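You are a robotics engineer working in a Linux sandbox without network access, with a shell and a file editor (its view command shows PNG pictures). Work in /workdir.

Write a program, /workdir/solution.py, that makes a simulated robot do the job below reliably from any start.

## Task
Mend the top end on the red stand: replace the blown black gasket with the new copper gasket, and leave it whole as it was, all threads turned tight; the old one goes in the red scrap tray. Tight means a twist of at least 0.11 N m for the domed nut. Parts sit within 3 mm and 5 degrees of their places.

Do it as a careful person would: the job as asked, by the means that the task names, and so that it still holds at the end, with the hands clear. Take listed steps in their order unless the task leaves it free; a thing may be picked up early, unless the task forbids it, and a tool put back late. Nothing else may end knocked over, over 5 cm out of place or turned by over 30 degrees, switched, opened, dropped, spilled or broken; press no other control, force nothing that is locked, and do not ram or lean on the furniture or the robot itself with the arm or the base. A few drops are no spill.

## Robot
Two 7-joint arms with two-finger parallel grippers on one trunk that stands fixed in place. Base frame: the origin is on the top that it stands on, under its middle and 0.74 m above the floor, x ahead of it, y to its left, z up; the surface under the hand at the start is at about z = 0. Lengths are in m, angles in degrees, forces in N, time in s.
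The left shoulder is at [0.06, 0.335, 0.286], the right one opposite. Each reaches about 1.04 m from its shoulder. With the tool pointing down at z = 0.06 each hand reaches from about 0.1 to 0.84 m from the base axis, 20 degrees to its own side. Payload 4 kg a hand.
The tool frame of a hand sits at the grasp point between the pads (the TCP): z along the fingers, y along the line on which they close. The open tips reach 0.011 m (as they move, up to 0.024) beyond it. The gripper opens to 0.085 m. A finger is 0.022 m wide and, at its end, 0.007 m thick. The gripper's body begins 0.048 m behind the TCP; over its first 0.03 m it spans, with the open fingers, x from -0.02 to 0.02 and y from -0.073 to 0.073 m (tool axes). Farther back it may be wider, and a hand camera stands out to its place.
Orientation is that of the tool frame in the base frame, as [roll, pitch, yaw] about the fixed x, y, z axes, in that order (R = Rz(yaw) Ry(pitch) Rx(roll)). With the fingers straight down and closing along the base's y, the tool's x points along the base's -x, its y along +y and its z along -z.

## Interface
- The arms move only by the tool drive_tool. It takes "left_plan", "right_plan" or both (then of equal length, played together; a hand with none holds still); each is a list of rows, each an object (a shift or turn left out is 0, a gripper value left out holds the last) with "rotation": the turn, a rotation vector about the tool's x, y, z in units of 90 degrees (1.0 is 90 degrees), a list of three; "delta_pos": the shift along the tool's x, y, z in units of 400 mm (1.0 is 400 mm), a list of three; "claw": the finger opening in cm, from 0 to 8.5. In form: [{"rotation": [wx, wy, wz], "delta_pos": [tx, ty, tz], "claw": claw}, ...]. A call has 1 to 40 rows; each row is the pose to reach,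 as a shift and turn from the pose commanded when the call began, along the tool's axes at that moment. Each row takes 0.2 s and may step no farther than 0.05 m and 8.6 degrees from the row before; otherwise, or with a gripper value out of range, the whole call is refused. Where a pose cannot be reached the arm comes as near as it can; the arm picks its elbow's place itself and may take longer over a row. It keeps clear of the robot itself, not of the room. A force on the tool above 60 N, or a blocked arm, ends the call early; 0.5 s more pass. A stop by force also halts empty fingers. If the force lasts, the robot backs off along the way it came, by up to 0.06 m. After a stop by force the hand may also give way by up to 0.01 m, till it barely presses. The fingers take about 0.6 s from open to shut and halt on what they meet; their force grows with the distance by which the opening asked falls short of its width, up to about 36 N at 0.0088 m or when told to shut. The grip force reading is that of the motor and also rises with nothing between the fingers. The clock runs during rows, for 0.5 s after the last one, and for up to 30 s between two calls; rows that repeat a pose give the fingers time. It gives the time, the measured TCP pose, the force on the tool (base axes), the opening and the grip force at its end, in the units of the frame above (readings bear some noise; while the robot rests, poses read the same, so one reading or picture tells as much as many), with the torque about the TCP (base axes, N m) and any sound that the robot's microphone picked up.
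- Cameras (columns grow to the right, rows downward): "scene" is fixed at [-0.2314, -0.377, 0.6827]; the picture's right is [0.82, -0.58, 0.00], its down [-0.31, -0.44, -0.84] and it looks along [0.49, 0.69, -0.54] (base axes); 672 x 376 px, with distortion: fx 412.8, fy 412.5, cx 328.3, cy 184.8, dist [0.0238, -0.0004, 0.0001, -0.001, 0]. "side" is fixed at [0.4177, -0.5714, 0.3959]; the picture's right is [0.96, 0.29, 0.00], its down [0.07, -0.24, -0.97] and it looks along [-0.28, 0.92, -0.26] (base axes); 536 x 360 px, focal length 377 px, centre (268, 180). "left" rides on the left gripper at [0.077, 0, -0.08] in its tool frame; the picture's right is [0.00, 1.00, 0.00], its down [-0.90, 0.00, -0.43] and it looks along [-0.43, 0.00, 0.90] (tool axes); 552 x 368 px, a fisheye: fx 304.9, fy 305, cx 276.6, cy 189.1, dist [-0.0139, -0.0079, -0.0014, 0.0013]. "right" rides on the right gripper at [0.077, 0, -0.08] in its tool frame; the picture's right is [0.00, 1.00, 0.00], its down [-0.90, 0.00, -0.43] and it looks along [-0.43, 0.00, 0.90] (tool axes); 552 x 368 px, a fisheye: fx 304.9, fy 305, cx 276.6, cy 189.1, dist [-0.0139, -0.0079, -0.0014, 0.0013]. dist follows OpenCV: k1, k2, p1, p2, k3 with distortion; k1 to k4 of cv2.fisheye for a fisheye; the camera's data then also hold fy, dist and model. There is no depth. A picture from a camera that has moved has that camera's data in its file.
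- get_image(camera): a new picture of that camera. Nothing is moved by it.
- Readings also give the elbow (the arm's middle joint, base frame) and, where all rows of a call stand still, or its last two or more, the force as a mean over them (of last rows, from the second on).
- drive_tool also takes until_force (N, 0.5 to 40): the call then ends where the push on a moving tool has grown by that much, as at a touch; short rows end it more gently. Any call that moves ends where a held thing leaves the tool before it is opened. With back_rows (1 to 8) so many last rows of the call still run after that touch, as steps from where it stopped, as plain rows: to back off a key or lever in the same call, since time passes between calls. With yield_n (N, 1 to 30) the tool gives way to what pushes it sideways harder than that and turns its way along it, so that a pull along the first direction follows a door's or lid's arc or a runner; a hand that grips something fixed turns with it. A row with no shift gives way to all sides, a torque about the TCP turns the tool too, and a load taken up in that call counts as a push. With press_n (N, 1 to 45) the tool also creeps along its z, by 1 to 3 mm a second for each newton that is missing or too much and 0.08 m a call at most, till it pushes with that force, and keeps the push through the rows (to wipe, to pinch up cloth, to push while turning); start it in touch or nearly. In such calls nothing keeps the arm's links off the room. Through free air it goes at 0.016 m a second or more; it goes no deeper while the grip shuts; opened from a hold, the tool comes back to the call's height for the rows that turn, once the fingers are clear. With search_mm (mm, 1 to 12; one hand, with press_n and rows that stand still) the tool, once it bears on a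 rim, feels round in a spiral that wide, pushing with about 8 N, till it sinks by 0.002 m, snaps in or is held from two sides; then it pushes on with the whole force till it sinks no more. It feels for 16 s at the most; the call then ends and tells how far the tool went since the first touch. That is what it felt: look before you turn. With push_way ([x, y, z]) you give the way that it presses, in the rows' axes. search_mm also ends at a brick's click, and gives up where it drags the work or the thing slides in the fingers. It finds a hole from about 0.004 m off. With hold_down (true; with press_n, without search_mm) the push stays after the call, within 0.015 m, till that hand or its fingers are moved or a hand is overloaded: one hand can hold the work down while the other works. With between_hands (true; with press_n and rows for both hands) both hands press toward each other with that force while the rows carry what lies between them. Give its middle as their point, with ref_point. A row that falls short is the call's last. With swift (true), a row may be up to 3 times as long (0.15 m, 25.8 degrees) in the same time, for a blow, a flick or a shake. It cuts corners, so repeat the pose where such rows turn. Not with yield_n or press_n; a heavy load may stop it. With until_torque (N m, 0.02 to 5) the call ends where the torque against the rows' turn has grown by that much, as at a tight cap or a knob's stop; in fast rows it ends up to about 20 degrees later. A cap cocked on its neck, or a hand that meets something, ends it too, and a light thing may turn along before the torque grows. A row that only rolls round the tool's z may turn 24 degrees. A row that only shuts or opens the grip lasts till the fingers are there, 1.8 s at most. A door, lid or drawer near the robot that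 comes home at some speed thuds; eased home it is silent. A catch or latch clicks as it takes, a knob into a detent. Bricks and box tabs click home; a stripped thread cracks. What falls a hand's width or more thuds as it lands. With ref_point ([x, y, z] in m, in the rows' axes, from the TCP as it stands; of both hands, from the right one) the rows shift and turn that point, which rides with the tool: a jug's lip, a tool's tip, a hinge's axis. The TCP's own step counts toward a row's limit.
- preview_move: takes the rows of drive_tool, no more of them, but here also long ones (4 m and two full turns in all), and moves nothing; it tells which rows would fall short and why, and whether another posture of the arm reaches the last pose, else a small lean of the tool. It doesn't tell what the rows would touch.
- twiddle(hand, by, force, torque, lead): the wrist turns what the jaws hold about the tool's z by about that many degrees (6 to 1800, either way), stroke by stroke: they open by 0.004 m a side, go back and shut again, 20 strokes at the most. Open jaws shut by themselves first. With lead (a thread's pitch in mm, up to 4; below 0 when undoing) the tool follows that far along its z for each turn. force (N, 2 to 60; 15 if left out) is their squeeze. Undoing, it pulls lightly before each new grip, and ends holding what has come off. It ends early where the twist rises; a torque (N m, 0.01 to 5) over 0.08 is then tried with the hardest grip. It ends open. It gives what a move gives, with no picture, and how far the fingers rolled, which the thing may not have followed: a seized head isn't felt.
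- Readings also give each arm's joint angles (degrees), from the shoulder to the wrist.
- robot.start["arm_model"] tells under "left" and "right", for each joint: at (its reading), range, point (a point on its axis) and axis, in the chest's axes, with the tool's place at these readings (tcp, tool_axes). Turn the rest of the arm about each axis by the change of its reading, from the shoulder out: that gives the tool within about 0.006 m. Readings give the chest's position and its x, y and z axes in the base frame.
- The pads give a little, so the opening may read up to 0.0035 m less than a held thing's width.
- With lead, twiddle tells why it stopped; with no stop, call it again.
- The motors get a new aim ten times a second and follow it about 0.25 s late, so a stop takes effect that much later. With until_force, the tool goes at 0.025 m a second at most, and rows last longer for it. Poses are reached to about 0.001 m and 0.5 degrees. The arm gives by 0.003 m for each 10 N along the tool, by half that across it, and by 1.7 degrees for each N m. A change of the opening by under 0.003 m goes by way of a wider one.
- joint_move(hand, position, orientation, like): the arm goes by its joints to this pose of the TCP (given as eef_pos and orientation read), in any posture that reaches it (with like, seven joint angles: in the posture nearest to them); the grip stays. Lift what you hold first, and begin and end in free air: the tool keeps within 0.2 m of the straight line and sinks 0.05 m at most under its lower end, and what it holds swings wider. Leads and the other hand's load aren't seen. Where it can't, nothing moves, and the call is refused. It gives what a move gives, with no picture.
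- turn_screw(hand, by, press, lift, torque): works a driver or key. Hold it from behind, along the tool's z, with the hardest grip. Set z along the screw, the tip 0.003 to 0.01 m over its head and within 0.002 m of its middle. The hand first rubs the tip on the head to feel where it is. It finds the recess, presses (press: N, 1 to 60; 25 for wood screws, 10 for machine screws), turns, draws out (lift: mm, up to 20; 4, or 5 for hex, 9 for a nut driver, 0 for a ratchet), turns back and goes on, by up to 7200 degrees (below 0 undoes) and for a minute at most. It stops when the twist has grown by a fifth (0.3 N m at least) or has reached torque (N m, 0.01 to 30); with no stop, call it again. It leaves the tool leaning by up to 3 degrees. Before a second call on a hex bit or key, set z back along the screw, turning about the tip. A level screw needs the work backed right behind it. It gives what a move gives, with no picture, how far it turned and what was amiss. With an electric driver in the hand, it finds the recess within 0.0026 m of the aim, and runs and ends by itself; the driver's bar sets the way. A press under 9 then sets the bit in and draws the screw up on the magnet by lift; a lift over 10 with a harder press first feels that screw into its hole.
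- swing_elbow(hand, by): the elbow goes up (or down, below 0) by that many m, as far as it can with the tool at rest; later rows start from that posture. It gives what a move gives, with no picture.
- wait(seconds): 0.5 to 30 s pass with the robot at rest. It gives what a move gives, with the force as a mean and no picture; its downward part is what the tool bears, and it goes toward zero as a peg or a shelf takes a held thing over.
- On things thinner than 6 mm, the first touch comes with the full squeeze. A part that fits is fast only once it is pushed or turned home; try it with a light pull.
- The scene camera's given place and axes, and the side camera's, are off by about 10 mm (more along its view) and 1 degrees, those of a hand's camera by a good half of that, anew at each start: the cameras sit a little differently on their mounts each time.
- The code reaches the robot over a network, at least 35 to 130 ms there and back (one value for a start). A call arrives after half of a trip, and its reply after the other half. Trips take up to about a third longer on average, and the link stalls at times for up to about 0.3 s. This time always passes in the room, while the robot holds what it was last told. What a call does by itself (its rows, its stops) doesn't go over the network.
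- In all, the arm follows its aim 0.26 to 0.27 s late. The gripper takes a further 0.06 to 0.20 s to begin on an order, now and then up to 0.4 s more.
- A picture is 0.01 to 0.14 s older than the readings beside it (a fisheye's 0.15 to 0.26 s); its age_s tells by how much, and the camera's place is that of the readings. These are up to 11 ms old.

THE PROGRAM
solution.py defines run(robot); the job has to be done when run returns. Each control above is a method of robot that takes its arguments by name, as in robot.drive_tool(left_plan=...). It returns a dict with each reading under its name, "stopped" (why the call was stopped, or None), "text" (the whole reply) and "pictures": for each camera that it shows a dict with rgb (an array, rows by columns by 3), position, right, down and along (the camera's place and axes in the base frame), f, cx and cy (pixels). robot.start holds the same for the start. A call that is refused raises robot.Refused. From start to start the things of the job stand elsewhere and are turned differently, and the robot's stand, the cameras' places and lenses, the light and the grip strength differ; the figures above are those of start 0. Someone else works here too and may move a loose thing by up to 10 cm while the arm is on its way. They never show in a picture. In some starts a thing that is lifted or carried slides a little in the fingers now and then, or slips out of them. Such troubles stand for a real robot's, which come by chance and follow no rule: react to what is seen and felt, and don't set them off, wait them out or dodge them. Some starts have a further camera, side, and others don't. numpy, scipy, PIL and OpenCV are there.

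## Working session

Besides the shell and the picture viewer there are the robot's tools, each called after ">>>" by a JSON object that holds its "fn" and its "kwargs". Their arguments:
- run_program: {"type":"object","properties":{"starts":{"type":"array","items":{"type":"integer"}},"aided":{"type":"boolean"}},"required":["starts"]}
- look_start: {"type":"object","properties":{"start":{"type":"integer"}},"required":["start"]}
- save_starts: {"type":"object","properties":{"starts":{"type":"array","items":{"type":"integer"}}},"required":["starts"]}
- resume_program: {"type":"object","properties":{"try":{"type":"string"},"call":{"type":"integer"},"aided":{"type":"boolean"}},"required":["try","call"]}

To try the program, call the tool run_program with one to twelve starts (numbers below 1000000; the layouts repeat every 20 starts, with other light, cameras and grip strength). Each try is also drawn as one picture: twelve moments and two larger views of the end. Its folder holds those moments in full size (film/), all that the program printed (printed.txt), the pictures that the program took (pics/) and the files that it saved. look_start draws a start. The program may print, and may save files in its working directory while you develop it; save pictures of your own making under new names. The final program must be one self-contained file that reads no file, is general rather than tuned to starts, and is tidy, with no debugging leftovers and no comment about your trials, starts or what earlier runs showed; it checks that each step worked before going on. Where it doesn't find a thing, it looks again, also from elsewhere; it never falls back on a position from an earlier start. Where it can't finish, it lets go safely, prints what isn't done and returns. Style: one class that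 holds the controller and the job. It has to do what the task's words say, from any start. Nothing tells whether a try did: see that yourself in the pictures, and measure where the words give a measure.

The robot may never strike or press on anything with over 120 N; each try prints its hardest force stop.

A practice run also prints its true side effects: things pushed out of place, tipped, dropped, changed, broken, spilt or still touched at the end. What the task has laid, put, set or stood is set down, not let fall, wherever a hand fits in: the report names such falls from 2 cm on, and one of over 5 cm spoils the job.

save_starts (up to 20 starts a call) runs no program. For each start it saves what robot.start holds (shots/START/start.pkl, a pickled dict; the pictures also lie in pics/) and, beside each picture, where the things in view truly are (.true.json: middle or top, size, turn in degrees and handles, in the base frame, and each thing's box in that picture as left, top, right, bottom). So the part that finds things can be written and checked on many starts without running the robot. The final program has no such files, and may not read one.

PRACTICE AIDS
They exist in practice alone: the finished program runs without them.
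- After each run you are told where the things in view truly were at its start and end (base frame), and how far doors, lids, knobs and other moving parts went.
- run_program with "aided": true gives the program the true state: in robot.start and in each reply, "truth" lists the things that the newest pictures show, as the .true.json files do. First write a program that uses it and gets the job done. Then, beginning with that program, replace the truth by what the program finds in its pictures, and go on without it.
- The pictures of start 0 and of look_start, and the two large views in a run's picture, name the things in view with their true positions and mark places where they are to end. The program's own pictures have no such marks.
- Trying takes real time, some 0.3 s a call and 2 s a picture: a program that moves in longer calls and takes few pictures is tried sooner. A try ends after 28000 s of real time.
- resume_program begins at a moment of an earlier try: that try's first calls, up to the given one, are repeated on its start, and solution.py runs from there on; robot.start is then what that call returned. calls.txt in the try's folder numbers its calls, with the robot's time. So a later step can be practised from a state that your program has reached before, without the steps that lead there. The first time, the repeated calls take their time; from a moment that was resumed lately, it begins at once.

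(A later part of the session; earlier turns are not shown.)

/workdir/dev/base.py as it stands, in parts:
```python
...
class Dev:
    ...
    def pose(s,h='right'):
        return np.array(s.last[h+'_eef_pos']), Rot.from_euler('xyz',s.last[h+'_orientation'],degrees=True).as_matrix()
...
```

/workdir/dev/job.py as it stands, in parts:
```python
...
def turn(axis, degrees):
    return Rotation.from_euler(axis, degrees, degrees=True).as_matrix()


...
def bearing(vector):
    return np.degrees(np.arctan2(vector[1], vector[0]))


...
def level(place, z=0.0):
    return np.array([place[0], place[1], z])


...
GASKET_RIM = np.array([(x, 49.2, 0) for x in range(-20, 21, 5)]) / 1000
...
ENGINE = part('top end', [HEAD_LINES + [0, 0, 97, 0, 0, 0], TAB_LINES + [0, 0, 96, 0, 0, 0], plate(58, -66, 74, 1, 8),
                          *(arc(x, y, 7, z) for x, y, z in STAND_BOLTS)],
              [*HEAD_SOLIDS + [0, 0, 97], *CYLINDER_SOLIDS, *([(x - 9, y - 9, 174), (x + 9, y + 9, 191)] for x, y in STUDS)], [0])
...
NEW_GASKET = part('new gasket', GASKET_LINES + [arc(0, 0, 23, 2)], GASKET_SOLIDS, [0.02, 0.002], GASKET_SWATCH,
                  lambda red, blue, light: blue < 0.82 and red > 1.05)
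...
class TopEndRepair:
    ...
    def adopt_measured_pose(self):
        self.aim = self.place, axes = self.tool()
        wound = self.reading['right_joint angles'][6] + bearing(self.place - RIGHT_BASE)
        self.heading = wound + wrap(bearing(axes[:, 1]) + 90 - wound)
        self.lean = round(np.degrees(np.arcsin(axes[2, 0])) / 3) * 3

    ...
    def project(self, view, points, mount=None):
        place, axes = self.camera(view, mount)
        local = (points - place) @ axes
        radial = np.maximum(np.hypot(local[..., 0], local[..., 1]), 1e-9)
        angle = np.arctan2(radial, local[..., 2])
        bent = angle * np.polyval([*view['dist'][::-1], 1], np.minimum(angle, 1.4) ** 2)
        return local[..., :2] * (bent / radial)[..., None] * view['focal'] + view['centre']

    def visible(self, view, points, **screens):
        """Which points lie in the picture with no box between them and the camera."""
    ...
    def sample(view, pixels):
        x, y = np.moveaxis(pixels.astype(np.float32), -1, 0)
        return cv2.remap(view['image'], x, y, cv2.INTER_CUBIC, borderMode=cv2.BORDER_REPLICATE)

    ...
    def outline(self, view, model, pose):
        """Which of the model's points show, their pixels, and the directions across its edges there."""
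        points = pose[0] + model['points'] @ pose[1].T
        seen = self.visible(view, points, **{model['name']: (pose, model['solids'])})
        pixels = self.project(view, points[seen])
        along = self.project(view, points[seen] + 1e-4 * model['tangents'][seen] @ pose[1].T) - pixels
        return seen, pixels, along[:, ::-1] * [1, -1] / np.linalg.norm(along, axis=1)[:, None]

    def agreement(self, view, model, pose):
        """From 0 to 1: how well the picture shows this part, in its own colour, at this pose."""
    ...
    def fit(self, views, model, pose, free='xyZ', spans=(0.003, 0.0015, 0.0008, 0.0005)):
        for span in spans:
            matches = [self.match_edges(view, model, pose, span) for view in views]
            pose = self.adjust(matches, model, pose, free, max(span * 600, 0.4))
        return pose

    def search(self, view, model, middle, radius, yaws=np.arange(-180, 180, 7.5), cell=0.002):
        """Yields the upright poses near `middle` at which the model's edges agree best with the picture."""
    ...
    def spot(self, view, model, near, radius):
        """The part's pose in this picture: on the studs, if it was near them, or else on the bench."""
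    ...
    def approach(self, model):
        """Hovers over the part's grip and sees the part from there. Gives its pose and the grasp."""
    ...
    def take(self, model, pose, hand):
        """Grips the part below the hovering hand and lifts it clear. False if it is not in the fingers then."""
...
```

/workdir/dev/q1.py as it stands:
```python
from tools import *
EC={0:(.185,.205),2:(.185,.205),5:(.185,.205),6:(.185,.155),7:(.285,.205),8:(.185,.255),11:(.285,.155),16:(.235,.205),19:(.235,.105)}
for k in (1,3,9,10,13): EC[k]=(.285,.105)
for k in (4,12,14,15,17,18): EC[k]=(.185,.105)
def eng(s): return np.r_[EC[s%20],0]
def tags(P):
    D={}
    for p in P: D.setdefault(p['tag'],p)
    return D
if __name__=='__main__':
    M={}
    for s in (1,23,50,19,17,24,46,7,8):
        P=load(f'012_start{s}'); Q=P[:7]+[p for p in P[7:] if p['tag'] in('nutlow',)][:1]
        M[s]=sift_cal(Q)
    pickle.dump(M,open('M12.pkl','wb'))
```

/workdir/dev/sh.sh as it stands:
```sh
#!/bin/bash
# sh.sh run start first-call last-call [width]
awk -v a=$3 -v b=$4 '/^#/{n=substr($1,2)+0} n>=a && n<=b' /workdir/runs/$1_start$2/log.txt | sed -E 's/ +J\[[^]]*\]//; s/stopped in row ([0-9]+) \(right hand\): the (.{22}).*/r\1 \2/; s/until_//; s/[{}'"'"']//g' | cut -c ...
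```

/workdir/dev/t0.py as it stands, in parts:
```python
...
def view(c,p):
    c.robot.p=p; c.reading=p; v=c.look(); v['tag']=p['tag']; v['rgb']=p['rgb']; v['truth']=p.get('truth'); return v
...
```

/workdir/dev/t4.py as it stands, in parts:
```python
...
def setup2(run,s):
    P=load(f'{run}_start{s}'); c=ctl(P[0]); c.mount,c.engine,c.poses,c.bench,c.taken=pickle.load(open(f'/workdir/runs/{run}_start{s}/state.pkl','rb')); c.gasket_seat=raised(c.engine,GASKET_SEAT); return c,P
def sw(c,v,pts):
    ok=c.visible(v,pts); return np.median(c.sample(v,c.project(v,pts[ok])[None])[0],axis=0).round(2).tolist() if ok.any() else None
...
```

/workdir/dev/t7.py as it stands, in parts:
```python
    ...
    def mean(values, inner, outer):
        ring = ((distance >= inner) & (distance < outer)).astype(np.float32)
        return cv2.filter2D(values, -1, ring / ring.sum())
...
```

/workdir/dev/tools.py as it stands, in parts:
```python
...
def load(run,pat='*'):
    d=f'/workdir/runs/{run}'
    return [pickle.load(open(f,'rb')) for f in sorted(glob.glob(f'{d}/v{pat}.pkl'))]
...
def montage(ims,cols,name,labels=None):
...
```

```bash
cd /workdir/dev; tail -75 ../runs/023_start133/log.txt | sed -E 's/F\[.*\] o/o/; s/stopped in row ([0-9]+) \(right hand\): the (.{22}).*J/r\1 \2 J/' | cut -c1-200 | uniq -c | cut -c5- | head -80
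```

```text
  1   = spot(old gasket [285.3,104.4,96.0] 0.030) -> [285.3,105.2,95.2]/[0.0,0.0,-0.2] 
  1   = approach(old gasket) -> ([285.3,105.2,95.2]/[0.0,0.0,-0.2] ([285.0,35.7,113.1] 89.757 15)) 
  1 #179 545.7 take<scrap_old_gasket n1 [285.3,36.2,220.7] h89.8 o35.7 g0.1    J[31.5,15.9,-24.9,109.1,-2.8,43.9,36.7]
  1 #180 546.5 settle<take n1 [285.0,35.7,219.8] h89.8 o35.7 g0.0    J[31.9,16.1,-24.8,108.8,-2.5,44.5,36.3]
  1 #181 552.7 feel<take n28 [284.8,35.1,113.1] h89.8 o35.7 g0.1 {'until_force': 4.0}   J[35.6,27.2,-21.5,118.0,2.3,24.5,33.9]
  1    PIC 15 scrap_old_gasket.take
  1 #183 553.9 grip<take n2 [284.8,35.0,113.2] h89.8 o21.7 g44.0    J[35.6,27.2,-21.5,118.0,2.3,24.5,33.9]
  1 #184 555.5 feel<take n5 [284.9,35.2,124.4] h89.8 o21.7 g44.3 {'until_force': 16}   J[35.0,25.9,-22.1,117.3,1.9,26.6,34.1]
  1 #185 560.9 feel<take n24 [284.5,35.3,216.5] h89.8 o21.7 g43.7 {'until_force': 6}   J[31.4,16.5,-25.5,109.1,-1.9,43.9,35.9]
  1    PIC 16 take.see_held
  1   = see_held() -> True [284.8,104.6,199.2]/[-0.3,-0.0,-0.3] rel [62.7,0.2,34.2]/[165.1,0.2,90.1]
  1   = take(old gasket [285.3,105.2,95.2]/[0.0,0.0,-0.2] ([285.0,35.7,113.1] 89.757 15)) -> True 
  1 #189 565.8 travel<look_from n20 [434.5,-85.5,299.9] h89.8 o21.7 g43.9    J[20.1,21.0,-18.8,83.1,6.8,77.1,50.6]
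  1    PIC 17 look_around.look_from
  1   = spot(scrap tray [270.0,-85.0,0.0] 0.030) -> [272.4,-85.4,0.0]/[0.0,0.0,179.4] 
  1    PIC 18 lay_in_tray.see_held
  1   = see_held() -> True [434.9,-22.8,265.2]/[-15.1,-0.1,-0.3] rel [62.7,0.2,34.7]/[164.9,0.2,90.1]
  1 #194 571.4 travel<lay_in_tray n24 [271.5,-136.9,61.7] h89.5 o21.7 g43.9    J[9.5,27.0,-24.1,142.6,-21.6,5.4,80.4]
  1 #195 572.2 settle<travel n1 [272.0,-136.3,61.0] h89.6 o21.7 g44.0    J[8.4,27.5,-25.2,142.9,-21.6,4.5,80.7]
  1    PIC 19 scrap_old_gasket.lay_in_tray
  1 #197 574.8 feel<lay_in_tray n12 [271.7,-136.1,30.2] h89.6 o21.7 g43.8 {'until_force': 3} STOP r10 force on the tool chan J[8.5,35.3,-26.0,144.2,-20.5,-4.6,80.8]
  1    PIC 20 lay_in_tray.see_held
  1   = see_held() -> True [272.7,-66.5,13.7]/[0.1,-0.1,-0.6] rel [62.9,0.6,34.1]/[165.0,0.3,90.2]
  1   = in_tray([272.7,-66.5,13.7]/[0.1,-0.1,-0.6]) -> True 
  1 #199 576.4 grip<release n2 [271.6,-136.1,30.1] h89.6 o36.0 g0.2    J[8.5,35.3,-26.0,144.2,-20.4,-4.6,80.8]
  1   = lay_in_tray() -> True 
  1 #200 578.4 scrap_old_gasket n7 [271.3,-136.1,200.4] h89.6 o36.0 g0.0    J[5.2,1.0,-22.9,130.4,-19.0,42.8,74.8]
  1    PIC 21 scrap_old_gasket
  1   = spot(scrap tray [272.4,-85.4,0.0] 0.030) -> [272.2,-85.1,0.0]/[0.0,0.0,180.0] 
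  1   = spot(old gasket [272.7,-66.5,13.7] 0.030) -> [271.9,-67.0,3.1]/[0.1,0.3,-0.7] 
  1   = in_tray([271.9,-67.0,3.1]/[0.1,0.3,-0.7]) -> True 
  1 #204 582.7 travel<approach n17 [392.8,-139.0,125.4] h80.8 o36.0 g0.2    J[4.6,22.7,-18.7,122.2,-11.7,28.8,69.2]
  1 #205 583.4 settle<travel n1 [393.6,-139.3,125.5] h80.8 o36.0 g0.0    J[4.5,22.7,-18.7,122.0,-11.7,28.9,69.3]
  1    PIC 22 put_on_new_gasket.approach
  1   = spot(new gasket [405.1,-70.5,22.4] 0.030) -> None 
  1   = spot(new gasket [405.1,-70.5,22.4] 0.330) -> None 
  1 #209 589.0 travel<look_from n15 [410.2,-41.4,300.5] h80.4 o85.2 g0.1    J[28.3,21.5,-16.1,81.9,5.9,77.4,35.8]
  1    PIC 23 look_around.look_from
  1   = spot(new gasket [405.1,-70.5,22.4] 0.030) -> [406.6,-71.4,22.1]/[0.0,0.0,-9.2] 
  1 #213 593.2 travel<approach n14 [395.1,-140.8,125.5] h80.9 o36.1 g0.0    J[5.3,22.7,-17.1,121.7,-13.4,29.5,71.5]
  1 #214 594.0 settle<travel n1 [396.1,-140.0,125.1] h80.9 o36.1 g0.1    J[5.4,22.8,-17.0,121.6,-13.4,29.5,71.4]
  1 #215 594.8 settle<travel n1 [395.2,-139.9,125.0] h80.4 o36.1 g0.0    J[5.7,22.7,-16.9,121.8,-13.5,29.2,70.9]
  1    PIC 24 put_on_new_gasket.approach
  1   = spot(new gasket [406.6,-71.4,22.1] 0.030) -> None 
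  1   = spot(new gasket [406.6,-71.4,22.1] 0.330) -> None 
  1 #219 600.3 travel<look_from n15 [411.7,-42.1,300.0] h80.3 o85.3 g0.0    J[29.3,21.5,-14.4,81.9,5.2,77.3,36.5]
  1    PIC 25 look_around.look_from
  1   = spot(new gasket [406.6,-71.4,22.1] 0.030) -> [406.7,-71.7,21.5]/[0.0,0.0,-9.4] 
  1 #223 604.5 travel<approach n14 [395.1,-140.5,124.0] h80.4 o36.4 g0.1    J[6.7,22.8,-15.6,121.7,-14.0,29.5,71.5]
  1    PIC 26 put_on_new_gasket.approach
  1   = spot(new gasket [406.7,-71.7,21.5] 0.030) -> None 
  1   = spot(new gasket [406.7,-71.7,21.5] 0.330) -> None 
  1 #227 610.0 travel<look_from n15 [412.4,-41.9,300.2] h80.3 o85.1 g0.1    J[30.7,21.3,-12.4,81.9,4.6,77.1,37.0]
  1    PIC 27 look_around.look_from
  1   = spot(new gasket [406.7,-71.7,21.5] 0.030) -> [406.7,-71.9,21.0]/[0.0,0.0,-9.3] 
  1 #231 614.0 travel<approach n14 [395.3,-140.6,123.5] h80.3 o36.9 g0.1    J[8.0,22.7,-13.9,121.7,-15.4,29.8,72.9]
  1 #232 614.8 settle<travel n1 [395.5,-140.6,123.8] h80.4 o36.9 g0.1    J[8.0,22.6,-13.9,121.7,-15.4,29.8,72.8]
  1    PIC 28 put_on_new_gasket.approach
  1   = spot(new gasket [406.7,-71.9,21.0] 0.030) -> None 
  1   = spot(new gasket [406.7,-71.9,21.0] 0.330) -> None 
  1 #236 620.4 travel<look_from n15 [411.9,-42.5,300.5] h80.6 o85.2 g0.1    J[31.2,21.1,-11.6,82.0,4.2,77.2,37.6]
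  1    PIC 29 look_around.look_from
  1   = spot(new gasket [406.7,-71.9,21.0] 0.030) -> [406.9,-71.0,22.6]/[0.0,0.0,-9.3] 
  1 #240 624.6 travel<approach n14 [395.9,-139.2,125.9] h80.7 o36.5 g0.0    J[8.8,22.3,-13.0,121.6,-16.1,30.0,73.6]
  1    PIC 30 put_on_new_gasket.approach
  1   = spot(new gasket [406.9,-71.0,22.6] 0.030) -> None 
  1   = spot(new gasket [406.9,-71.0,22.6] 0.330) -> None 
  1 #244 630.2 travel<look_from n15 [412.2,-41.2,300.1] h80.9 o84.6 g0.0    J[33.3,21.2,-8.7,81.8,3.2,77.3,38.8]
  1    PIC 31 look_around.look_from
  1   = spot(new gasket [406.9,-71.0,22.6] 0.030) -> [406.9,-71.7,21.1]/[0.0,0.0,-9.4] 
  1   = approach RAISED RuntimeError('the new gasket is out of reach')
  1 #246 631.4 grip<release n2 [412.1,-41.3,300.1] h80.9 o79.9 g0.1    J[33.3,21.2,-8.7,81.8,3.2,77.3,38.8]
  1 #247 633.0 put_down<give_up n5 [411.9,-42.1,350.9] h80.9 o79.9 g0.0    J[33.2,20.0,-8.9,74.1,3.0,86.1,39.1]
  1   = put_down() -> None 
  1 #248 633.8 give_up n1 [411.8,-42.2,350.4] h80.9 o79.9 g0.0    J[33.2,20.0,-8.9,74.2,3.0,86.1,39.1]
```

```bash
cd /workdir/runs; for d in 023_start*; do echo "== $d: calls $(grep -c '^#' $d/log.txt)"; grep -E "left the tool|recover_nut|still_stands.*False|still_stands.*centred=False|fetch_nut.*-> False|start_nut.*False|run_down.*-> 0|take\(.*False|lower_onto.*False|put_down|lay_in_tray.*False|see_held.*False|RAISED|measure_engine.*False|joint_move|untwist" $d/log.txt | grep -v PIC | sed -E 's/ +J\[[^]]*\]//; s/F\[.*\] o/o/; s/stopped in row ([0-9]+) \(right hand\): the (.{22}).*/r\1 \2/; s/stud=.*place/place/' | cut -c1-150; done
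```

```text
== 023_start132: calls 358
== 023_start133: calls 136
  = approach RAISED RuntimeError('the new gasket is out of reach')
#247 633.0 put_down<give_up n5 [411.9,-42.1,350.9] h80.9 o79.9 g0.0
  = put_down() -> None 
== 023_start134: calls 381
#79 251.8 travel<set_down n20 [57.9,188.8,180.9] h-105.2 o0.0 g26.5  STOP r15 held thing left the to
#96 277.2 travel<set_down n22 [55.1,188.5,64.3] h-105.3 o0.1 g29.4  STOP r21 held thing left the to
  = still_stands(nut 2) -> True place=[58.8,189.2,0.0] centred=False heading=255.000
  = recover_nut(nut 2 ()) -> None 
  = still_stands(nut 2) -> True place=[58.4,187.9,0.0] centred=False heading=255.000
== 023_start135: calls 370
== 023_start136: calls 338
== 023_start137: calls 325
== 023_start138: calls 368
#234 598.4 put_down<take n5 [308.0,-127.2,99.5] h93.2 o26.0 g0.2
  = put_down() -> None 
  = take(new gasket [304.2,-57.1,20.7]/[0.0,0.0,3.5] ([308.5,-126.5,38.6] 93.531 15)) -> False 
== 023_start139: calls 328
== 023_start140: calls 371
  = measure_engine() -> False 
== 023_start146: calls 368
#216 602.4 travel<lower_onto_studs n26 [310.2,-35.8,236.5] h83.4 o0.0 g24.6  STOP r12 held thing left the to
  = lower_onto_studs([185.0,154.9,96.0]/[0.0,0.0,-0.1] 0.021 3) -> False 
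#218 605.1 put_down<put_on_new_gasket n5 [310.3,-35.7,285.9] h83.4 o25.9 g0.1
  = put_down() -> None 
#234 624.3 put_down<take n5 [336.7,-103.0,77.5] h101.5 o25.8 g0.0
  = put_down() -> None 
  = take(new gasket [326.5,-50.9,4.4]/[0.0,0.0,11.5] ([337.2,-103.4,27.4] 101.476 15)) -> False 
#247 640.1 put_down<take n5 [322.8,-106.4,76.8] h98.0 o25.9 g0.0
  = put_down() -> None 
  = take(new gasket [315.3,-52.5,4.5]/[0.0,0.0,8.2] ([322.9,-105.6,27.5] 98.226 15)) -> False 
== 023_start147: calls 357
== 023_start148: calls 498
  = still_stands(nut 4) -> True place=[58.0,129.9,0.0] centred=False heading=90.000
#327 744.3 put_down<fetch_nut n5 [373.6,16.2,76.9] h149.7 o26.2 g0.0
  = put_down() -> None 
  = still_stands(nut 1) -> True place=[316.6,223.7,0.0] centred=False heading=-105.000
  = recover_nut(nut 1 ()) -> None 
  = fetch_nut(nut 1) -> False place=[316.6,223.7,0.0] centred=False heading=-105.000
  = still_stands(nut 1) -> True place=[316.6,223.5,0.0] centred=False heading=-105.000
  = still_stands(nut 4) -> True place=[57.5,130.2,0.0] centred=False heading=90.000
```

```bash
cd /workdir/dev; cat tools.py | head -60; cat t0.py | head -30; cat > t27.py <<'EOF'
from t4 import *
c,P=setup2('023',133); ims=[]
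for k in (22,24,23):
    v=view(c,P[k]); pose=(np.array([0.4067,-0.0717,0.021]),turn('z',-9.3))
    f=c.fit([v],NEW_GASKET,pose,'xyzZ')
    sw_=f[0]+NEW_GASKET['swatch']@f[1].T
    print(k,f[0].round(4),round(c.agreement(v,NEW_GASKET,f),2),round(c.agreement(v,{**NEW_GASKET,'tint':lambda *a:True},f),2),sw(c,v,sw_),c.visible(v,sw_),np.median(np.asarray(P[k]['rgb']).max(2)))
    im=np.array(P[k]['rgb']).copy()
    for x,y in c.outline(v,NEW_GASKET,f)[1][::3]: cv2.circle(im,(int(x),int(y)),0,(0,255,0),-1)
    ims.append(im)
montage(ims,2,'a')
EOF
python t27.py
```

```text
import pickle,glob,sys,os
import numpy as np, cv2
from scipy.spatial.transform import Rotation as Rot
def load(run,pat='*'):
    d=f'/workdir/runs/{run}'
    return [pickle.load(open(f,'rb')) for f in sorted(glob.glob(f'{d}/v{pat}.pkl'))]
def cam_axes(p):
    return np.array([p['right'],p['down'],p['along']],float).T
def project(p,X,C=None,A=None):
    C=np.array(p['position']) if C is None else C
    A=cam_axes(p) if A is None else A
    v=(np.atleast_2d(X)-C)@A
    if p.get('model')=='fisheye':
        r=np.hypot(v[:,0],v[:,1]); th=np.arctan2(r,v[:,2]); k=p['dist']
        td=th*(1+k[0]*th**2+k[1]*th**4+k[2]*th**6+k[3]*th**8)
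        s=td/np.maximum(r,1e-12)
        return np.c_[p['f']*v[:,0]*s+p['cx'],p['fy']*v[:,1]*s+p['cy']]
    x=v[:,0]/v[:,2];y=v[:,1]/v[:,2]
    if p.get('model')=='radial':
        k=p['dist'];r2=x*x+y*y;g=1+k[0]*r2+k[1]*r2*r2+k[4]*r2**3
        x,y=x*g+2*k[2]*x*y+k[3]*(r2+2*x*x),y*g+k[2]*(r2+2*y*y)+2*k[3]*x*y
    return np.c_[p['f']*x+p['cx'],p.get('fy',p['f'])*y+p['cy']]
def crop(p,X,half=100,zoom=3,gamma=1.0):
    u,v=project(p,X)[0]
    M=np.array([[zoom,0,-(u-half)*zoom],[0,zoom,-(v-half)*zoom]],float)
    im=cv2.warpAffine(p['rgb'],M,(int(2*half*zoom),int(2*half*zoom)),flags=cv2.INTER_CUBIC)
    return (255*(im/255.)**gamma).astype(np.uint8)
def montage(ims,cols,name,labels=None):
    h=max(i.shape[0] for i in ims);w=max(i.shape[1] for i in ims)
    rows=(len(ims)+cols-1)//cols
    W=np.zeros((rows*h,cols*w,3),np.uint8)
    for k,i in enumerate(ims):
        if i.ndim==2: i=np.dstack([i]*3)
        i=np.ascontiguousarray(i)
        if labels: 
            i=i.copy(); cv2.putText(i,str(labels[k]),(3,14),0,0.5,(255,255,0),1,cv2.LINE_AA)
        W[(k//cols)*h:(k//cols)*h+i.shape[0],(k%cols)*w:(k%cols)*w+i.shape[1]]=i
    cv2.imwrite(f'/workdir/pics/{name}.png',W[:,:,::-1])
from scipy.optimize import least_squares
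def rays_cam(p,uv):
    uv=np.atleast_2d(uv).astype(float)
    x=(uv[:,0]-p['cx'])/p['f'];y=(uv[:,1]-p['cy'])/p['fy'];td=np.hypot(x,y);th=td.copy();k=p['dist']
    for i in range(6): th=td/(1+k[0]*th**2+k[1]*th**4+k[2]*th**6+k[3]*th**8)
    s=np.sin(th)/np.maximum(td,1e-9)
    return np.c_[x*s,y*s,np.cos(th)]
def corr(p,m):
    A=Rot.from_matrix(cam_axes(p)).as_matrix()
    return np.array(p['position'])+A@m[:3],A@Rot.from_rotvec(m[3:6]).as_matrix()
def fixed(p,m):
    C,A=corr(p,m);q=dict(p);q['position']=C;q['right'],q['down'],q['along']=A.T;return q
def sift_cal(P,verbose=True):
    sift=cv2.SIFT_create(contrastThreshold=0.02,enable_precise_upscale=True)
    F=[]
    for p in P:
        g=cv2.cvtColor(p['rgb'],cv2.COLOR_RGB2GRAY);mask=np.full(g.shape,255,np.uint8);mask[225:]=0
        k,d=sift.detectAndCompute(g,mask);F.append((rays_cam(p,[x.pt for x in k]),d))
    M=[];bf=cv2.BFMatcher()
    for i in range(len(P)):
        for j in range(i):
            if np.linalg.norm(np.array(P[i]['position'])-P[j]['position'])<0.03: continue
from q1 import *
import job, time, json
from job import *
class Fake:
    class Refused(Exception): pass
    def __init__(s,p): s.start=p; s.p=p
    def get_image(s,camera): return {'pictures':{'right':s.p}}
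    def preview_move(s,**k): return {}
def ctl(p):
    p=dict(p); p.setdefault('right_joint angles',[0]*7)
    return TopEndRepair(Fake(p))
def view(c,p):
    c.robot.p=p; c.reading=p; v=c.look(); v['tag']=p['tag']; v['rgb']=p['rgb']; v['truth']=p.get('truth'); return v
def things(s):
    T={}
    for f in glob.glob(f'/workdir/shots/{s%20}/pics/*.true.json'):
        for x in json.load(open(f))['things']: T[x['name']]=x
    return T
def tr(v,name):
    for x in v['truth'] or []:
        if x['name']==name: return x
def over(c,v,model,pose,half=130,zoom=2.5):
    seen,px,n=c.outline(v,model,pose); u,w=c.project(v,pose[0][None])[0]
    M=np.array([[zoom,0,-(u-half)*zoom],[0,zoom,-(w-half)*zoom]],float)
    im=cv2.warpAffine(v['rgb'],M,(int(2*half*zoom),)*2,flags=cv2.INTER_CUBIC); im=(255*(im/255.)**0.7).astype(np.uint8)
    for p in px: cv2.circle(im,tuple(np.rint(M@[*p,1]).astype(int)),1,(0,255,0),-1)
    return im
if __name__=='__main__':
    P=load('012_start1'); print([p['tag'] for p in P]); print(P[0].keys())
    for r in sorted(glob.glob('/workdir/runs/008*')): print(r,[p['tag'] for p in load(os.path.basename(r))][:9])
22 [ 0.407  -0.0715  0.0204] 0.0 0.95 [1.440000057220459, 1.440000057220459, 1.1399999856948853] [ True  True  True  True  True] 177.0
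24 [ 0.4069 -0.072   0.0206] 0.0 0.96 [1.4600000381469727, 1.4500000476837158, 1.1200000047683716] [ True  True  True  True  True] 175.0
23 [ 0.4066 -0.0714  0.0221] 0.95 0.95 [1.399999976158142, 1.100000023841858, 0.6800000071525574] [ True  True  True  True  True] 182.0
```

View /workdir/pics/a.png

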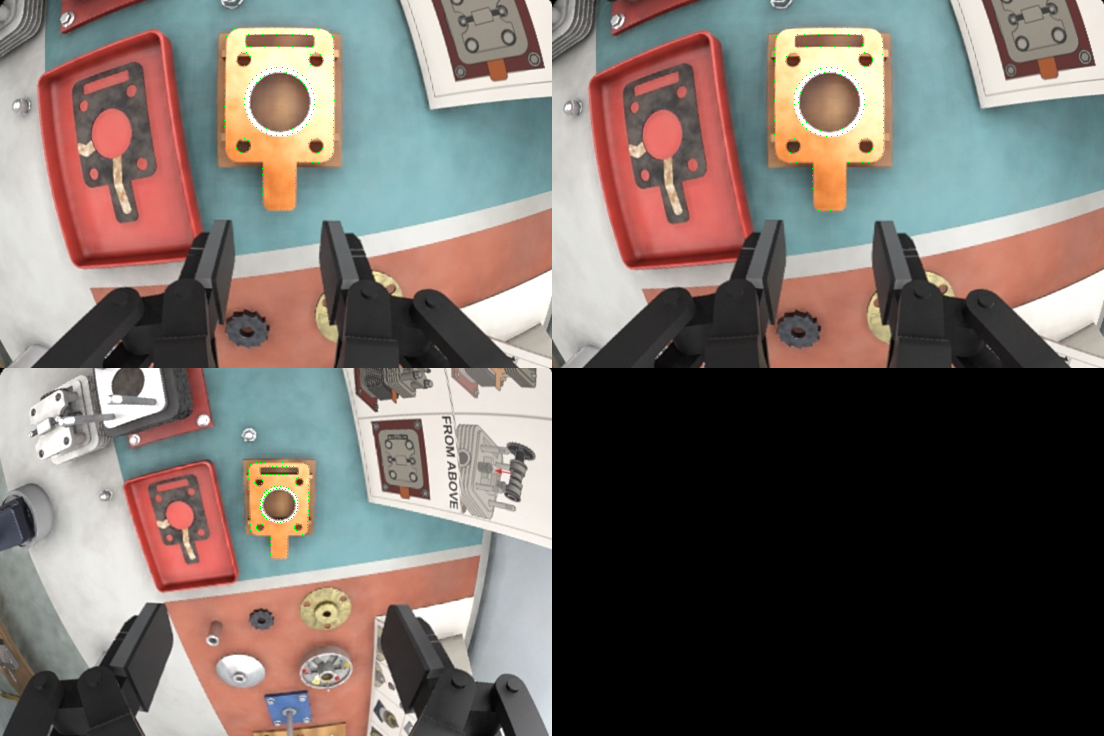

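```bash
cd /workdir/dev; cat > t28.py <<'EOF'
from t4 import *
import re,sys
SW=np.array([(30, 14, 2), (-30, 14, 2), (30, -16, 2), (0, 31, 2), (-12, -31, 2),(12,-31,2),(-31,43,2),(31,43,2),(29,0,2),(-13,28,2),(13,28,2),(-32,-36,2)])/1000
def samples(c,v,pose):
    p=pose[0]+SW@pose[1].T; ok=c.visible(v,p,**{'new gasket':(pose,[]),'old gasket':(pose,[])})
    if ok.sum()<3: return None
    r,g,b=c.sample(v,c.project(v,p[ok])[None])[0].T+1e-3
    return r/g,b/g,g
def parse(t):
    a=re.match(r'\[(.*?)\]/\[(.*?)\]',t); return np.array(eval(a.group(1)))/1000,Rot.from_euler('xyz',eval(a.group(2)),degrees=True).as_matrix()
NT={**NEW_GASKET,'tint':lambda *a:True}
res={'new':[],'old':[],'bare':[]}
for d in sorted(glob.glob('/workdir/runs/02[23]_start*')+glob.glob('/workdir/runs/018_start*')):
    run,s=os.path.basename(d).split('_start')
    try: c,P=setup2(run,s)
    except Exception as e: continue
    k=None; bare=False
    for l in open(d+'/log.txt'):
        if 'PIC' in l:
            k=int(l.split()[1])
            if bare:
                v=view(c,P[k]); x=samples(c,v,c.gasket_seat)
                if x and 'see_held' not in l: res['bare'].append((s,k,x,c.agreement(v,NT,c.fit([v],NT,c.gasket_seat,'xyzZ'))))
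        m=re.search(r'= spot\((new|old) gasket.*-> (\[.*)',l)
        if m:
            v=view(c,P[k]); x=samples(c,v,parse(m.group(2)))
            if x: res[m.group(1)].append((s,k,x,0))
        if 'take(old' in l and 'True' in l: bare=True
        if 'approach(new' in l: bare=False
c,P=setup2('023',133)
for k in (22,24): res['new'].append((133,k,samples(c,view(c,P[k]),(np.array([0.407,-0.0715,0.0204]),turn('z',-9.3))),0))
pickle.dump(res,open('tints.pkl','wb'))
EOF
python t28.py; cat > t29.py <<'EOF'
import pickle,numpy as np
res=pickle.load(open('tints.pkl','rb'))
for kind,L in res.items():
    print(kind,len(L))
    for name,f in (('cu',lambda r,b,l:(b<0.82)&(r>1.05)),('cu2',lambda r,b,l:(b/r<0.75)&(b<0.85)),('black',lambda r,b,l:(b>0.82)&(r<1.3)&(l<1.1))):
        sh=sorted((round(float(f(*x).mean()),2),s,k) for s,k,x,a in L); print('  ',name,sh[:5],sh[-5:])
print(sorted(round(a,2) for s,k,x,a in res['bare'])[-12:])
print('old light',sorted((round(float(np.median(x[2])),2),s,k) for s,k,x,a in res['old'])[-6:],'blue',sorted((round(float(np.median(x[1])),2),s,k) for s,k,x,a in res['old'])[:4],'red',sorted((round(float(np.median(x[0])),2),s,k) for s,k,x,a in res['old'])[-4:])
print('bare light',sorted((round(float(np.median(x[2])),2),s,k) for s,k,x,a in res['bare'])[:6])
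EOF
python t29.py
```

```text
new 107
   cu [(0.11, '108', 5), (0.33, 133, 22), (0.42, 133, 24), (1.0, '100', 22), (1.0, '100', 26)] [(1.0, '147', 22), (1.0, '147', 26), (1.0, '148', 5), (1.0, '148', 22), (1.0, '148', 26)]
   cu2 [(0.11, '108', 5), (0.42, 133, 22), (0.42, 133, 24), (1.0, '100', 22), (1.0, '100', 26)] [(1.0, '147', 22), (1.0, '147', 26), (1.0, '148', 5), (1.0, '148', 22), (1.0, '148', 26)]Traceback (most recent call last):
  File "/workdir/dev/t29.py", line 6, in <module>
    sh=sorted((round(float(f(*x).mean()),2),s,k) for s,k,x,a in L); print('  ',name,sh[:5],sh[-5:])
TypeError: '<' not supported between instances of 'int' and 'str'
```

```bash
cd /workdir/dev; sed -i 's/,2),s,k)/,2),str(s),k)/g' t29.py; python t29.py | cut -c1-330; grep -B3 -A3 "PIC 5 " ../runs/018_start108/log.txt | cut -c1-170
```

```text
new 107
   cu [(0.11, '108', 5), (0.33, '133', 22), (0.42, '133', 24), (1.0, '100', 22), (1.0, '100', 26)] [(1.0, '147', 22), (1.0, '147', 26), (1.0, '148', 5), (1.0, '148', 22), (1.0, '148', 26)]
   cu2 [(0.11, '108', 5), (0.42, '133', 22), (0.42, '133', 24), (1.0, '100', 22), (1.0, '100', 26)] [(1.0, '147', 22), (1.0, '147', 26), (1.0, '148', 5), (1.0, '148', 22), (1.0, '148', 26)]
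   black [(0.0, '100', 22), (0.0, '100', 26), (0.0, '102', 5), (0.0, '102', 22), (0.0, '102', 27)] [(0.0, '147', 22), (0.0, '147', 26), (0.0, '148', 5), (0.0, '148', 22), (0.0, '148', 26)]
old 97
   cu [(0.0, '100', 14), (0.0, '100', 21), (0.0, '100', 36), (0.0, '102', 14), (0.0, '102', 21)] [(0.0, '147', 21), (0.0, '147', 36), (0.0, '148', 14), (0.0, '148', 21), (0.0, '148', 45)]
   cu2 [(0.0, '100', 14), (0.0, '100', 21), (0.0, '100', 36), (0.0, '102', 14), (0.0, '102', 21)] [(0.0, '147', 36), (0.0, '148', 14), (0.0, '148', 21), (0.0, '148', 45), (0.08, '130', 58)]
   black [(0.5, '148', 45), (0.91, '128', 36), (0.91, '140', 42), (0.92, '100', 36), (0.92, '102', 21)] [(1.0, '146', 14), (1.0, '146', 21), (1.0, '147', 14), (1.0, '148', 14), (1.0, '148', 21)]
bare 28
   cu [(0.0, '102', 22), (0.0, '106', 26), (0.0, '106', 30), (0.0, '109', 25), (0.0, '112', 20)] [(0.0, '135', 22), (0.0, '137', 21), (0.0, '138', 21), (0.0, '139', 21), (0.0, '146', 21)]
   cu2 [(0.0, '102', 22), (0.0, '106', 26), (0.0, '106', 30), (0.0, '109', 25), (0.0, '112', 20)] [(0.0, '135', 22), (0.0, '137', 21), (0.0, '138', 21), (0.0, '139', 21), (0.0, '146', 21)]
   black [(0.0, '102', 22), (0.0, '106', 26), (0.0, '109', 25), (0.0, '112', 20), (0.0, '112', 24)] [(0.0, '139', 21), (0.0, '146', 21), (0.33, '106', 30), (1.0, '130', 21), (1.0, '130', 24)]
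[0.5, 0.5, 0.52, 0.55, 0.58, 0.59, 0.6, 0.61, 0.61, 0.61, 0.62, 0.63]
old light [(0.58, '109', 39), (0.58, '135', 37), (0.59, '112', 42), (0.59, '130', 58), (0.61, '140', 42), (0.62, '116', 36)] blue [(0.89, '123', 21), (0.89, '123', 37), (0.9, '123', 14), (0.91, '147', 14)] red [(1.15, '134', 39), (1.17, '121', 14), (1.18, '121', 21), (1.19, '121', 36)]
bare light [(1.02, '130', 21), (1.04, '130', 24), (1.12, '106', 30), (1.16, '126', 21), (1.17, '106', 26), (1.17, '139', 21)]
#21 24.3 travel<look_from n12 [267.7,256.2,339.2] h-0.1 F[-0.1,0.7,0.4] M[0.0,-0.01,0.02] o85.2 g0.2    J[77.2,50.1,32.7,24.7,-25.8,108.2,-63.5]
   PIC 4 measure_engine.look_from
#25 28.2 travel<look_from n16 [188.4,265.5,299.7] h-89.8 F[0.2,0.2,0.0] M[0.0,0.02,0.01] o85.2 g0.2    J[93.1,47.9,47.3,42.6,-33.2,98.6,-152.7]
   PIC 5 measure_engine.look_from
  = spot(scrap tray [185.6,254.6,0.0] 0.030) -> [171.7,65.0,0.0]/[0.0,0.0,-178.7] 
  = spot(new gasket [185.6,254.6,0.0] 0.030) -> None 
  = spot(new gasket [185.6,254.6,0.0] 0.330) -> None 
```

```bash
cd /workdir/dev; cat > t30.py <<'EOF'
from t4 import *
out=[]
for d in sorted(glob.glob('/workdir/runs/02[23]_start*')+glob.glob('/workdir/runs/018_start*')+glob.glob('/workdir/runs/01[57]_start*')):
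    run,s=os.path.basename(d).split('_start')
    try: c,P=setup2(run,s)
    except Exception as e: continue
    for p in P:
        if 'leave_gasket' in p['tag']:
            v=view(c,p); rim=c.gasket_seat[0]+GASKET_RIM@c.gasket_seat[1].T
            out.append((s,round(float(np.median(c.sample(v,c.project(v,rim)[None]))),2)))
print(out)
EOF
python t30.py; cd ../runs; grep -c "spot(old gasket.*None" 018*/log.txt 02[23]*/log.txt | grep -v ":0"; grep -c "spot(new gasket.*None" 018*/log.txt 02[23]*/log.txt | grep -v ":0" | tr '\n' ' '; cd ../dev; ./sh.sh 023 138 222 240 170;  ./sh.sh 023 146 216 262 150 | grep -v settle
```

```text
[('100', 0.37), ('102', 0.45), ('105', 0.39), ('106', 0.44), ('107', 0.42), ('109', 0.39), ('111', 0.36), ('112', 0.4), ('116', 0.44), ('117', 0.45), ('120', 0.42), ('121', 0.42), ('122', 0.42), ('123', 0.41), ('124', 0.39), ('125', 0.64), ('126', 0.47), ('127', 0.43), ('128', 0.38), ('129', 0.38), ('130', 1.38), ('130', 0.42), ('131', 0.4), ('132', 0.47), ('133', 0.38), ('134', 0.44), ('135', 0.43), ('136', 0.4), ('137', 0.42), ('138', 0.46), ('139', 0.39), ('140', 0.41), ('146', 0.43), ('147', 0.41), ('148', 0.43)]
018_start100/log.txt:1 018_start102/log.txt:1 018_start103/log.txt:1 018_start105/log.txt:1 018_start106/log.txt:1 018_start107/log.txt:1 018_start108/log.txt:7 018_start109/log.txt:1 018_start111/log.txt:1 018_start112/log.txt:1 018_start116/log.txt:1 018_start117/log.txt:1 022_start120/log.txt:1 022_start121/log.txt:1 022_start122/log.txt:1 022_start123/log.txt:1 022_start124/log.txt:1 022_start125/log.txt:1 022_start126/log.txt:1 022_start127/log.txt:1 022_start128/log.txt:1 022_start129/log.txt:1 022_start130/log.txt:1 022_start131/log.txt:1 023_start132/log.txt:1 023_start133/log.txt:13 023_start134/log.txt:1 023_start135/log.txt:1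 023_start136/log.txt:1 023_start137/log.txt:1 023_start138/log.txt:1 023_start139/log.txt:1 023_start140/log.txt:1 023_start146/log.txt:2 023_start147/log.txt:1 023_start148/log.txt:1 #222 582.3 travel<approach n40 [308.1,-124.7,240.6] h93.7 F[0.6,0.0,1.1] M[-0.02,-0.02,0.01] o35.7 g0.0
#223 584.2 travel<approach n7 [308.5,-125.7,126.0] h93.7 F[0.3,0.1,-0.5] M[-0.01,-0.01,0.03] o35.7 g0.0
#224 585.0 settle<travel n1 [308.6,-125.6,124.9] h93.7 F[-0.3,-0.6,0.2] M[-0.02,0.01,-0.01] o35.7 g0.1
   PIC 22 put_on_new_gasket.approach
  = spot(new gasket [304.2,-56.8,22.1] 0.030) -> [304.2,-57.1,20.7]/[0.0,0.0,3.5] 
  = approach(new gasket) -> ([304.2,-57.1,20.7]/[0.0,0.0,3.5] ([308.5,-126.5,38.6] 93.531 15)) 
#227 586.0 take<put_on_new_gasket n1 [308.6,-125.6,124.9] h93.7 F[-0.3,0.0,0.1] M[0.01,-0.01,-0.01] o35.7 g0.2
#228 586.7 settle<take n1 [308.6,-125.6,124.9] h93.7 F[0.6,-0.2,0.6] M[-0.05,0.02,-0.02] o35.7 g0.1
#229 587.5 settle<take n1 [308.3,-127.2,125.3] h93.2 F[0.1,0.6,-0.3] M[-0.01,0.0,0.01] o35.7 g0.1
#230 592.6 feel<take n23 [308.2,-127.0,38.8] h93.2 F[-0.3,1.0,0.8] M[-0.01,-0.01,-0.04] o35.7 g0.0 force: 4.0
#231 594.2 grip<take n2 [308.3,-127.0,38.7] h93.2 F[0.6,1.2,-0.2] M[-0.02,0.01,0.0] o21.8 g24.0
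#232 595.5 feel<take n4 [309.2,-126.8,50.8] h93.2 F[0.9,-0.7,-0.4] M[0.02,-0.02,0.02] o0.0 g18.8 force: 16
#233 596.9 grip<release n2 [309.1,-126.8,50.7] h93.2 F[-0.3,-0.8,-0.2] M[-0.02,-0.02,0.01] o26.0 g0.0
#234 598.4 put_down<take n5 [308.0,-127.2,99.5] h93.2 F[-0.1,0.6,-0.5] M[-0.02,0.04,0.01] o26.0 g0.2
  = put_down() -> None 
  = take(new gasket [304.2,-57.1,20.7]/[0.0,0.0,3.5] ([308.5,-126.5,38.6] 93.531 15)) -> False 
#237 600.1 travel<approach n5 [309.0,-126.9,134.9] h93.2 F[0.4,0.0,1.1] M[-0.01,-0.01,-0.02] o36.0 g0.0
#238 600.8 settle<travel n1 [309.0,-126.6,136.1] h93.8 F[-0.4,-0.6,0.7] M[0.0,-0.01,-0.01] o36.0 g0.1
   PIC 23 put_on_new_gasket.approach
  = spot(new gasket [305.1,-56.9,32.8] 0.030) -> [303.6,-57.8,21.0]/[0.0,0.0,3.1] 
  = approach(new gasket) -> ([303.6,-57.8,21.0]/[0.0,0.0,3.1] ([307.3,-127.2,38.9] 93.067 15)) 
#216 602.4 travel<lower_onto_studs n26 [310.2,-35.8,236.5] h83.4 F[-0.5,0.1,-1.1] M[-0.02,-0.01,-0.01] o0.0 g24.6  STOP r12 held thing left the to
  = lower_onto_studs([185.0,154.9,96.0]/[0.0,0.0,-0.1] 0.021 3) -> False 
#217 603.4 grip<release n2 [310.1,-35.8,236.5] h83.4 F[-0.1,1.0,-0.7] M[0.02,0.0,0.02] o25.9 g0.0
#218 605.1 put_down<put_on_new_gasket n5 [310.3,-35.7,285.9] h83.4 F[-0.5,-0.6,0.1] M[0.0,0.0,0.01] o25.9 g0.1
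  = put_down() -> None 
#221 606.9 travel<approach n5 [310.3,-33.9,318.2] h82.9 F[-0.1,-0.6,-0.1] M[0.01,0.0,-0.01] o36.1 g0.0
   PIC 24 put_on_new_gasket.approach
  = spot(new gasket [318.5,34.5,211.1] 0.030) -> None 
  = spot(new gasket [318.5,34.5,211.1] 0.330) -> [326.7,-51.9,2.7]/[0.0,0.0,11.4] 
#226 612.6 travel<approach n14 [337.4,-105.8,111.6] h101.5 F[0.4,-0.2,0.1] M[0.0,0.01,-0.01] o36.1 g0.0
   PIC 25 put_on_new_gasket.approach
  = spot(new gasket [326.7,-51.9,2.7] 0.030) -> [326.5,-50.9,4.4]/[0.0,0.0,11.5] 
  = approach(new gasket) -> ([326.5,-50.9,4.4]/[0.0,0.0,11.5] ([337.2,-103.4,27.4] 101.476 15)) 
#230 614.8 take<put_on_new_gasket n1 [336.6,-103.4,110.4] h101.5 F[-0.4,0.1,0.2] M[-0.03,0.0,-0.01] o36.1 g0.0
#231 619.8 feel<take n22 [336.3,-104.0,26.6] h101.5 F[-0.1,0.9,-0.3] M[0.01,0.02,-0.01] o36.1 g0.1 force: 4.0
#232 621.2 grip<take n2 [337.3,-103.3,28.1] h101.5 F[0.4,-0.7,1.3] M[0.0,0.0,0.03] o0.0 g22.8
#233 622.7 grip<release n2 [337.5,-103.4,27.7] h101.5 F[2.0,0.1,3.4] M[-0.02,0.04,0.03] o25.8 g0.1
#234 624.3 put_down<take n5 [336.7,-103.0,77.5] h101.5 F[0.1,0.1,0.0] M[0.0,0.0,-0.04] o25.8 g0.0
  = put_down() -> None 
  = take(new gasket [326.5,-50.9,4.4]/[0.0,0.0,11.5] ([337.2,-103.4,27.4] 101.476 15)) -> False 
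#237 626.2 travel<approach n5 [336.0,-102.9,112.5] h101.5 F[0.4,0.2,0.0] M[-0.01,0.01,0.04] o36.0 g0.0
   PIC 26 put_on_new_gasket.approach
  = spot(new gasket [326.5,-50.9,4.4] 0.030) -> [315.3,-52.5,4.5]/[0.0,0.0,8.2] 
  = approach(new gasket) -> ([315.3,-52.5,4.5]/[0.0,0.0,8.2] ([322.9,-105.6,27.5] 98.226 15)) 
#241 628.7 take<put_on_new_gasket n3 [322.6,-105.2,111.7] h98.3 F[0.3,0.8,-0.3] M[0.0,0.03,0.0] o36.0 g0.0
#244 635.8 feel<take n23 [323.4,-105.5,26.4] h98.1 F[0.1,0.3,-0.4] M[-0.05,-0.02,-0.01] o36.0 g0.1 force: 4.0
#245 637.2 grip<take n2 [323.5,-105.9,28.2] h98.1 F[0.2,-0.1,3.7] M[-0.06,-0.04,0.02] o0.1 g22.9
#246 638.5 grip<release n2 [323.8,-105.8,28.0] h98.0 F[0.4,0.1,2.9] M[0.01,0.04,0.03] o25.9 g0.1
#247 640.1 put_down<take n5 [322.8,-106.4,76.8] h98.0 F[0.4,-0.4,-0.7] M[0.03,0.02,-0.02] o25.9 g0.0
  = put_down() -> None 
  = take(new gasket [315.3,-52.5,4.5]/[0.0,0.0,8.2] ([322.9,-105.6,27.5] 98.226 15)) -> False 
#250 642.0 travel<approach n5 [322.7,-106.6,111.6] h98.0 F[-0.3,0.4,-0.7] M[0.0,0.03,0.0] o36.3 g0.0
   PIC 27 put_on_new_gasket.approach
  = spot(new gasket [315.3,-52.5,4.5] 0.030) -> [307.0,-53.2,4.1]/[0.0,0.0,5.0] 
  = approach(new gasket) -> ([307.0,-53.2,4.1]/[0.0,0.0,5.0] ([311.7,-106.6,27.1] 95.039 15)) 
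#255 645.2 take<put_on_new_gasket n3 [311.9,-104.6,113.0] h94.9 F[-0.4,0.7,0.5] M[-0.01,-0.03,-0.01] o36.3 g0.0
#258 652.1 feel<take n23 [312.2,-106.6,25.6] h95.0 F[-0.9,0.1,0.5] M[0.03,0.0,-0.03] o36.3 g0.0 force: 4.0
#259 653.6 grip<take n2 [312.2,-106.7,26.1] h95.0 F[-0.4,-1.5,0.0] M[0.01,0.01,-0.02] o21.7 g33.1
#260 655.0 feel<take n4 [311.5,-107.4,37.4] h95.0 F[-0.9,-0.9,-0.3] M[-0.02,0.03,-0.01] o21.7 g32.9 force: 16
   PIC 28 take.see_held
  = see_held() -> True [306.4,-53.5,15.5]/[2.4,-0.0,5.2] rel [46.5,-0.6,35.3]/[167.2,-0.3,89.8]
  = take(new gasket [307.0,-53.2,4.1]/[0.0,0.0,5.0] ([311.7,-106.6,27.1] 95.039 15)) -> True 
```

```bash
cd /workdir/dev; python t4.py 2>&1 | head -8 | cut -c1-200; ./sh.sh 023 148 317 332 150 | grep -v settle; grep -E "choose_spot|still_stands\(nut 1" ../runs/023_start148/log.txt | head -3 | cut -c1-150; cat > t31.py <<'EOF'
from t4 import *
ims=[]
for run,s in (('022',125),('023',140),('022',120)):
    c,P=setup2(run,s); E=c.engine; c.engine=None; m=c.mount; c.mount=np.zeros(6); v=view(c,P[0]); c.adopt_measured_pose()
    for g in c.search(v,ENGINE,level(c.place),0.26):
        f=c.fit([v],ENGINE,g,'xyzZ'); print(s,g[0].round(3),round(bearing(g[1][:,0])),round(c.agreement(v,ENGINE,f),2),E[0].round(3))
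    ims.append(P[0]['rgb'])
montage(ims,2,'a')
EOF
python t31.py
```

```text
31 [((0.1), 2.0299999713897705), ((0.1), 1.909999966621399), ((0.1), 2.0399999618530273), ((0.1), 1.899999976158142), ((0.1), 2.0399999618530273)] strip [1.7100000381469727, 1.7000000476837158, 1.7200
47 [((0.1), 0.5299999713897705), ((0.1), 0.550000011920929), ((0.0), 0.46000000834465027), ((0.0), 0.44999998807907104), ((0.0), 0.4399999976158142)] strip [0.3700000047683716, 0.3700000047683716, 0.4
48 [((0.1), 0.44999998807907104), ((0.1), 0.5699999928474426), ((0.0), 0.5)] strip [0.4099999964237213, 0.4099999964237213, 0.3799999952316284] [0.2800000011920929, 0.2800000011920929, 0.2800000011920
57 [((0.1), 0.5099999904632568), ((0.1), 0.6800000071525574), ((0.0), 0.5699999928474426)] strip [0.5, 0.46000000834465027, 0.4699999988079071] [0.3400000035762787, 0.3400000035762787, 0.3600000143051
60 [((0.1), 0.5), ((0.1), 0.6000000238418579), ((0.0), 0.49000000953674316)] strip [0.47999998927116394, 0.44999998807907104, 0.47999998927116394] [0.23999999463558197, 0.23999999463558197, 0.25999999
61 [((0.1), 0.47999998927116394), ((0.1), 0.6000000238418579), ((0.0), 0.4699999988079071)] strip [0.46000000834465027, 0.4399999976158142, 0.4300000071525574] [0.1899999976158142, 0.20000000298023224
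64 [((0.1), 0.5099999904632568), ((0.1), 0.699999988079071), ((0.0), 0.550000011920929)] strip [0.47999998927116394, 0.4699999988079071, 0.49000000953674316] [0.4000000059604645, 0.4000000059604645, 0
39 [((0.1), 0.49000000953674316), ((0.1), 0.6000000238418579), ((0.0), 0.5400000214576721)] strip [0.5299999713897705, 0.47999998927116394, 0.4699999988079071] [0.33000001311302185, 0.3000000119209289
#317 733.9 travel<still_stands n20 [373.9,16.9,80.6] h149.6 F[0.3,-0.4,0.0] M[0.02,0.0,0.02] o29.5 g0.1
   PIC 32 fetch_nut.still_stands
  = see_nut([374.1,16.5,0.0] 0.330) -> [375.1,15.4,0.0]/[0.0,0.0,0.0] 
  = still_stands(nut 1) -> True stud=[209.4,225.0,0.0] low=-75.062 high=224.938 place=[374.1,16.5,0.0] centred=True heading=150.000
#322 737.4 travel<fetch_nut n5 [373.0,16.3,47.0] h150.2 F[-0.7,0.1,0.0] M[-0.01,0.05,-0.02] o29.5 g0.0
#324 740.1 feel<fetch_nut n7 [374.9,15.7,27.0] h150.2 F[0.2,-0.5,0.3] M[0.02,-0.01,0.03] o29.5 g0.0 force: 6
#325 741.3 grip<fetch_nut n2 [375.0,15.7,27.1] h149.6 F[0.4,0.3,-0.2] M[0.01,0.03,0.03] o0.0 g27.5
#326 742.7 grip<release n2 [375.0,15.7,27.1] h149.7 F[0.0,0.1,-0.7] M[0.01,0.02,0.04] o26.2 g0.1
#327 744.3 put_down<fetch_nut n5 [373.6,16.2,76.9] h149.7 F[-0.3,0.1,-0.2] M[0.01,-0.01,0.0] o26.2 g0.0
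  = put_down() -> None 
#330 749.0 travel<look_from n20 [251.7,80.0,419.1] h179.7 F[0.3,0.5,-0.5] M[0.0,-0.01,0.01] o85.5 g0.0
   PIC 33 suspects.look_from
  = choose_spot([185.3,254.0,0.0] dict .) -> ([317.3,263.0,59.5] 90.139 0) 
  = choose_spot([281.6,138.2,0.0] dict . 0) -> ([374.3,17.0,27.5] 150.000 0) 
  = still_stands(nut 1) -> True stud=[209.4,225.0,0.0] low=-75.062 high=224.938 place=[374.1,16.5,0.0] centred=True heading=150.000
125 [0.164 0.02  0.   ] -180 0.47 [0.186 0.204 0.   ]
125 [0.178 0.208 0.   ] -180 0.65 [0.186 0.204 0.   ]
125 [ 0.158 -0.002  0.   ] -180 0.25 [0.186 0.204 0.   ]
140 [0.163 0.026 0.   ] -180 0.46 [0.186 0.205 0.   ]
140 [0.177 0.206 0.   ] 0 0.81 [0.186 0.205 0.   ]
140 [0.161 0.004 0.   ] -180 0.29 [0.186 0.205 0.   ]
120 [0.187 0.204 0.   ] 0 0.83 [0.186 0.205 0.   ]
120 [0.171 0.026 0.   ] -180 0.43 [0.186 0.205 0.   ]
120 [0.171 0.004 0.   ] -180 0.2 [0.186 0.205 0.   ]
```

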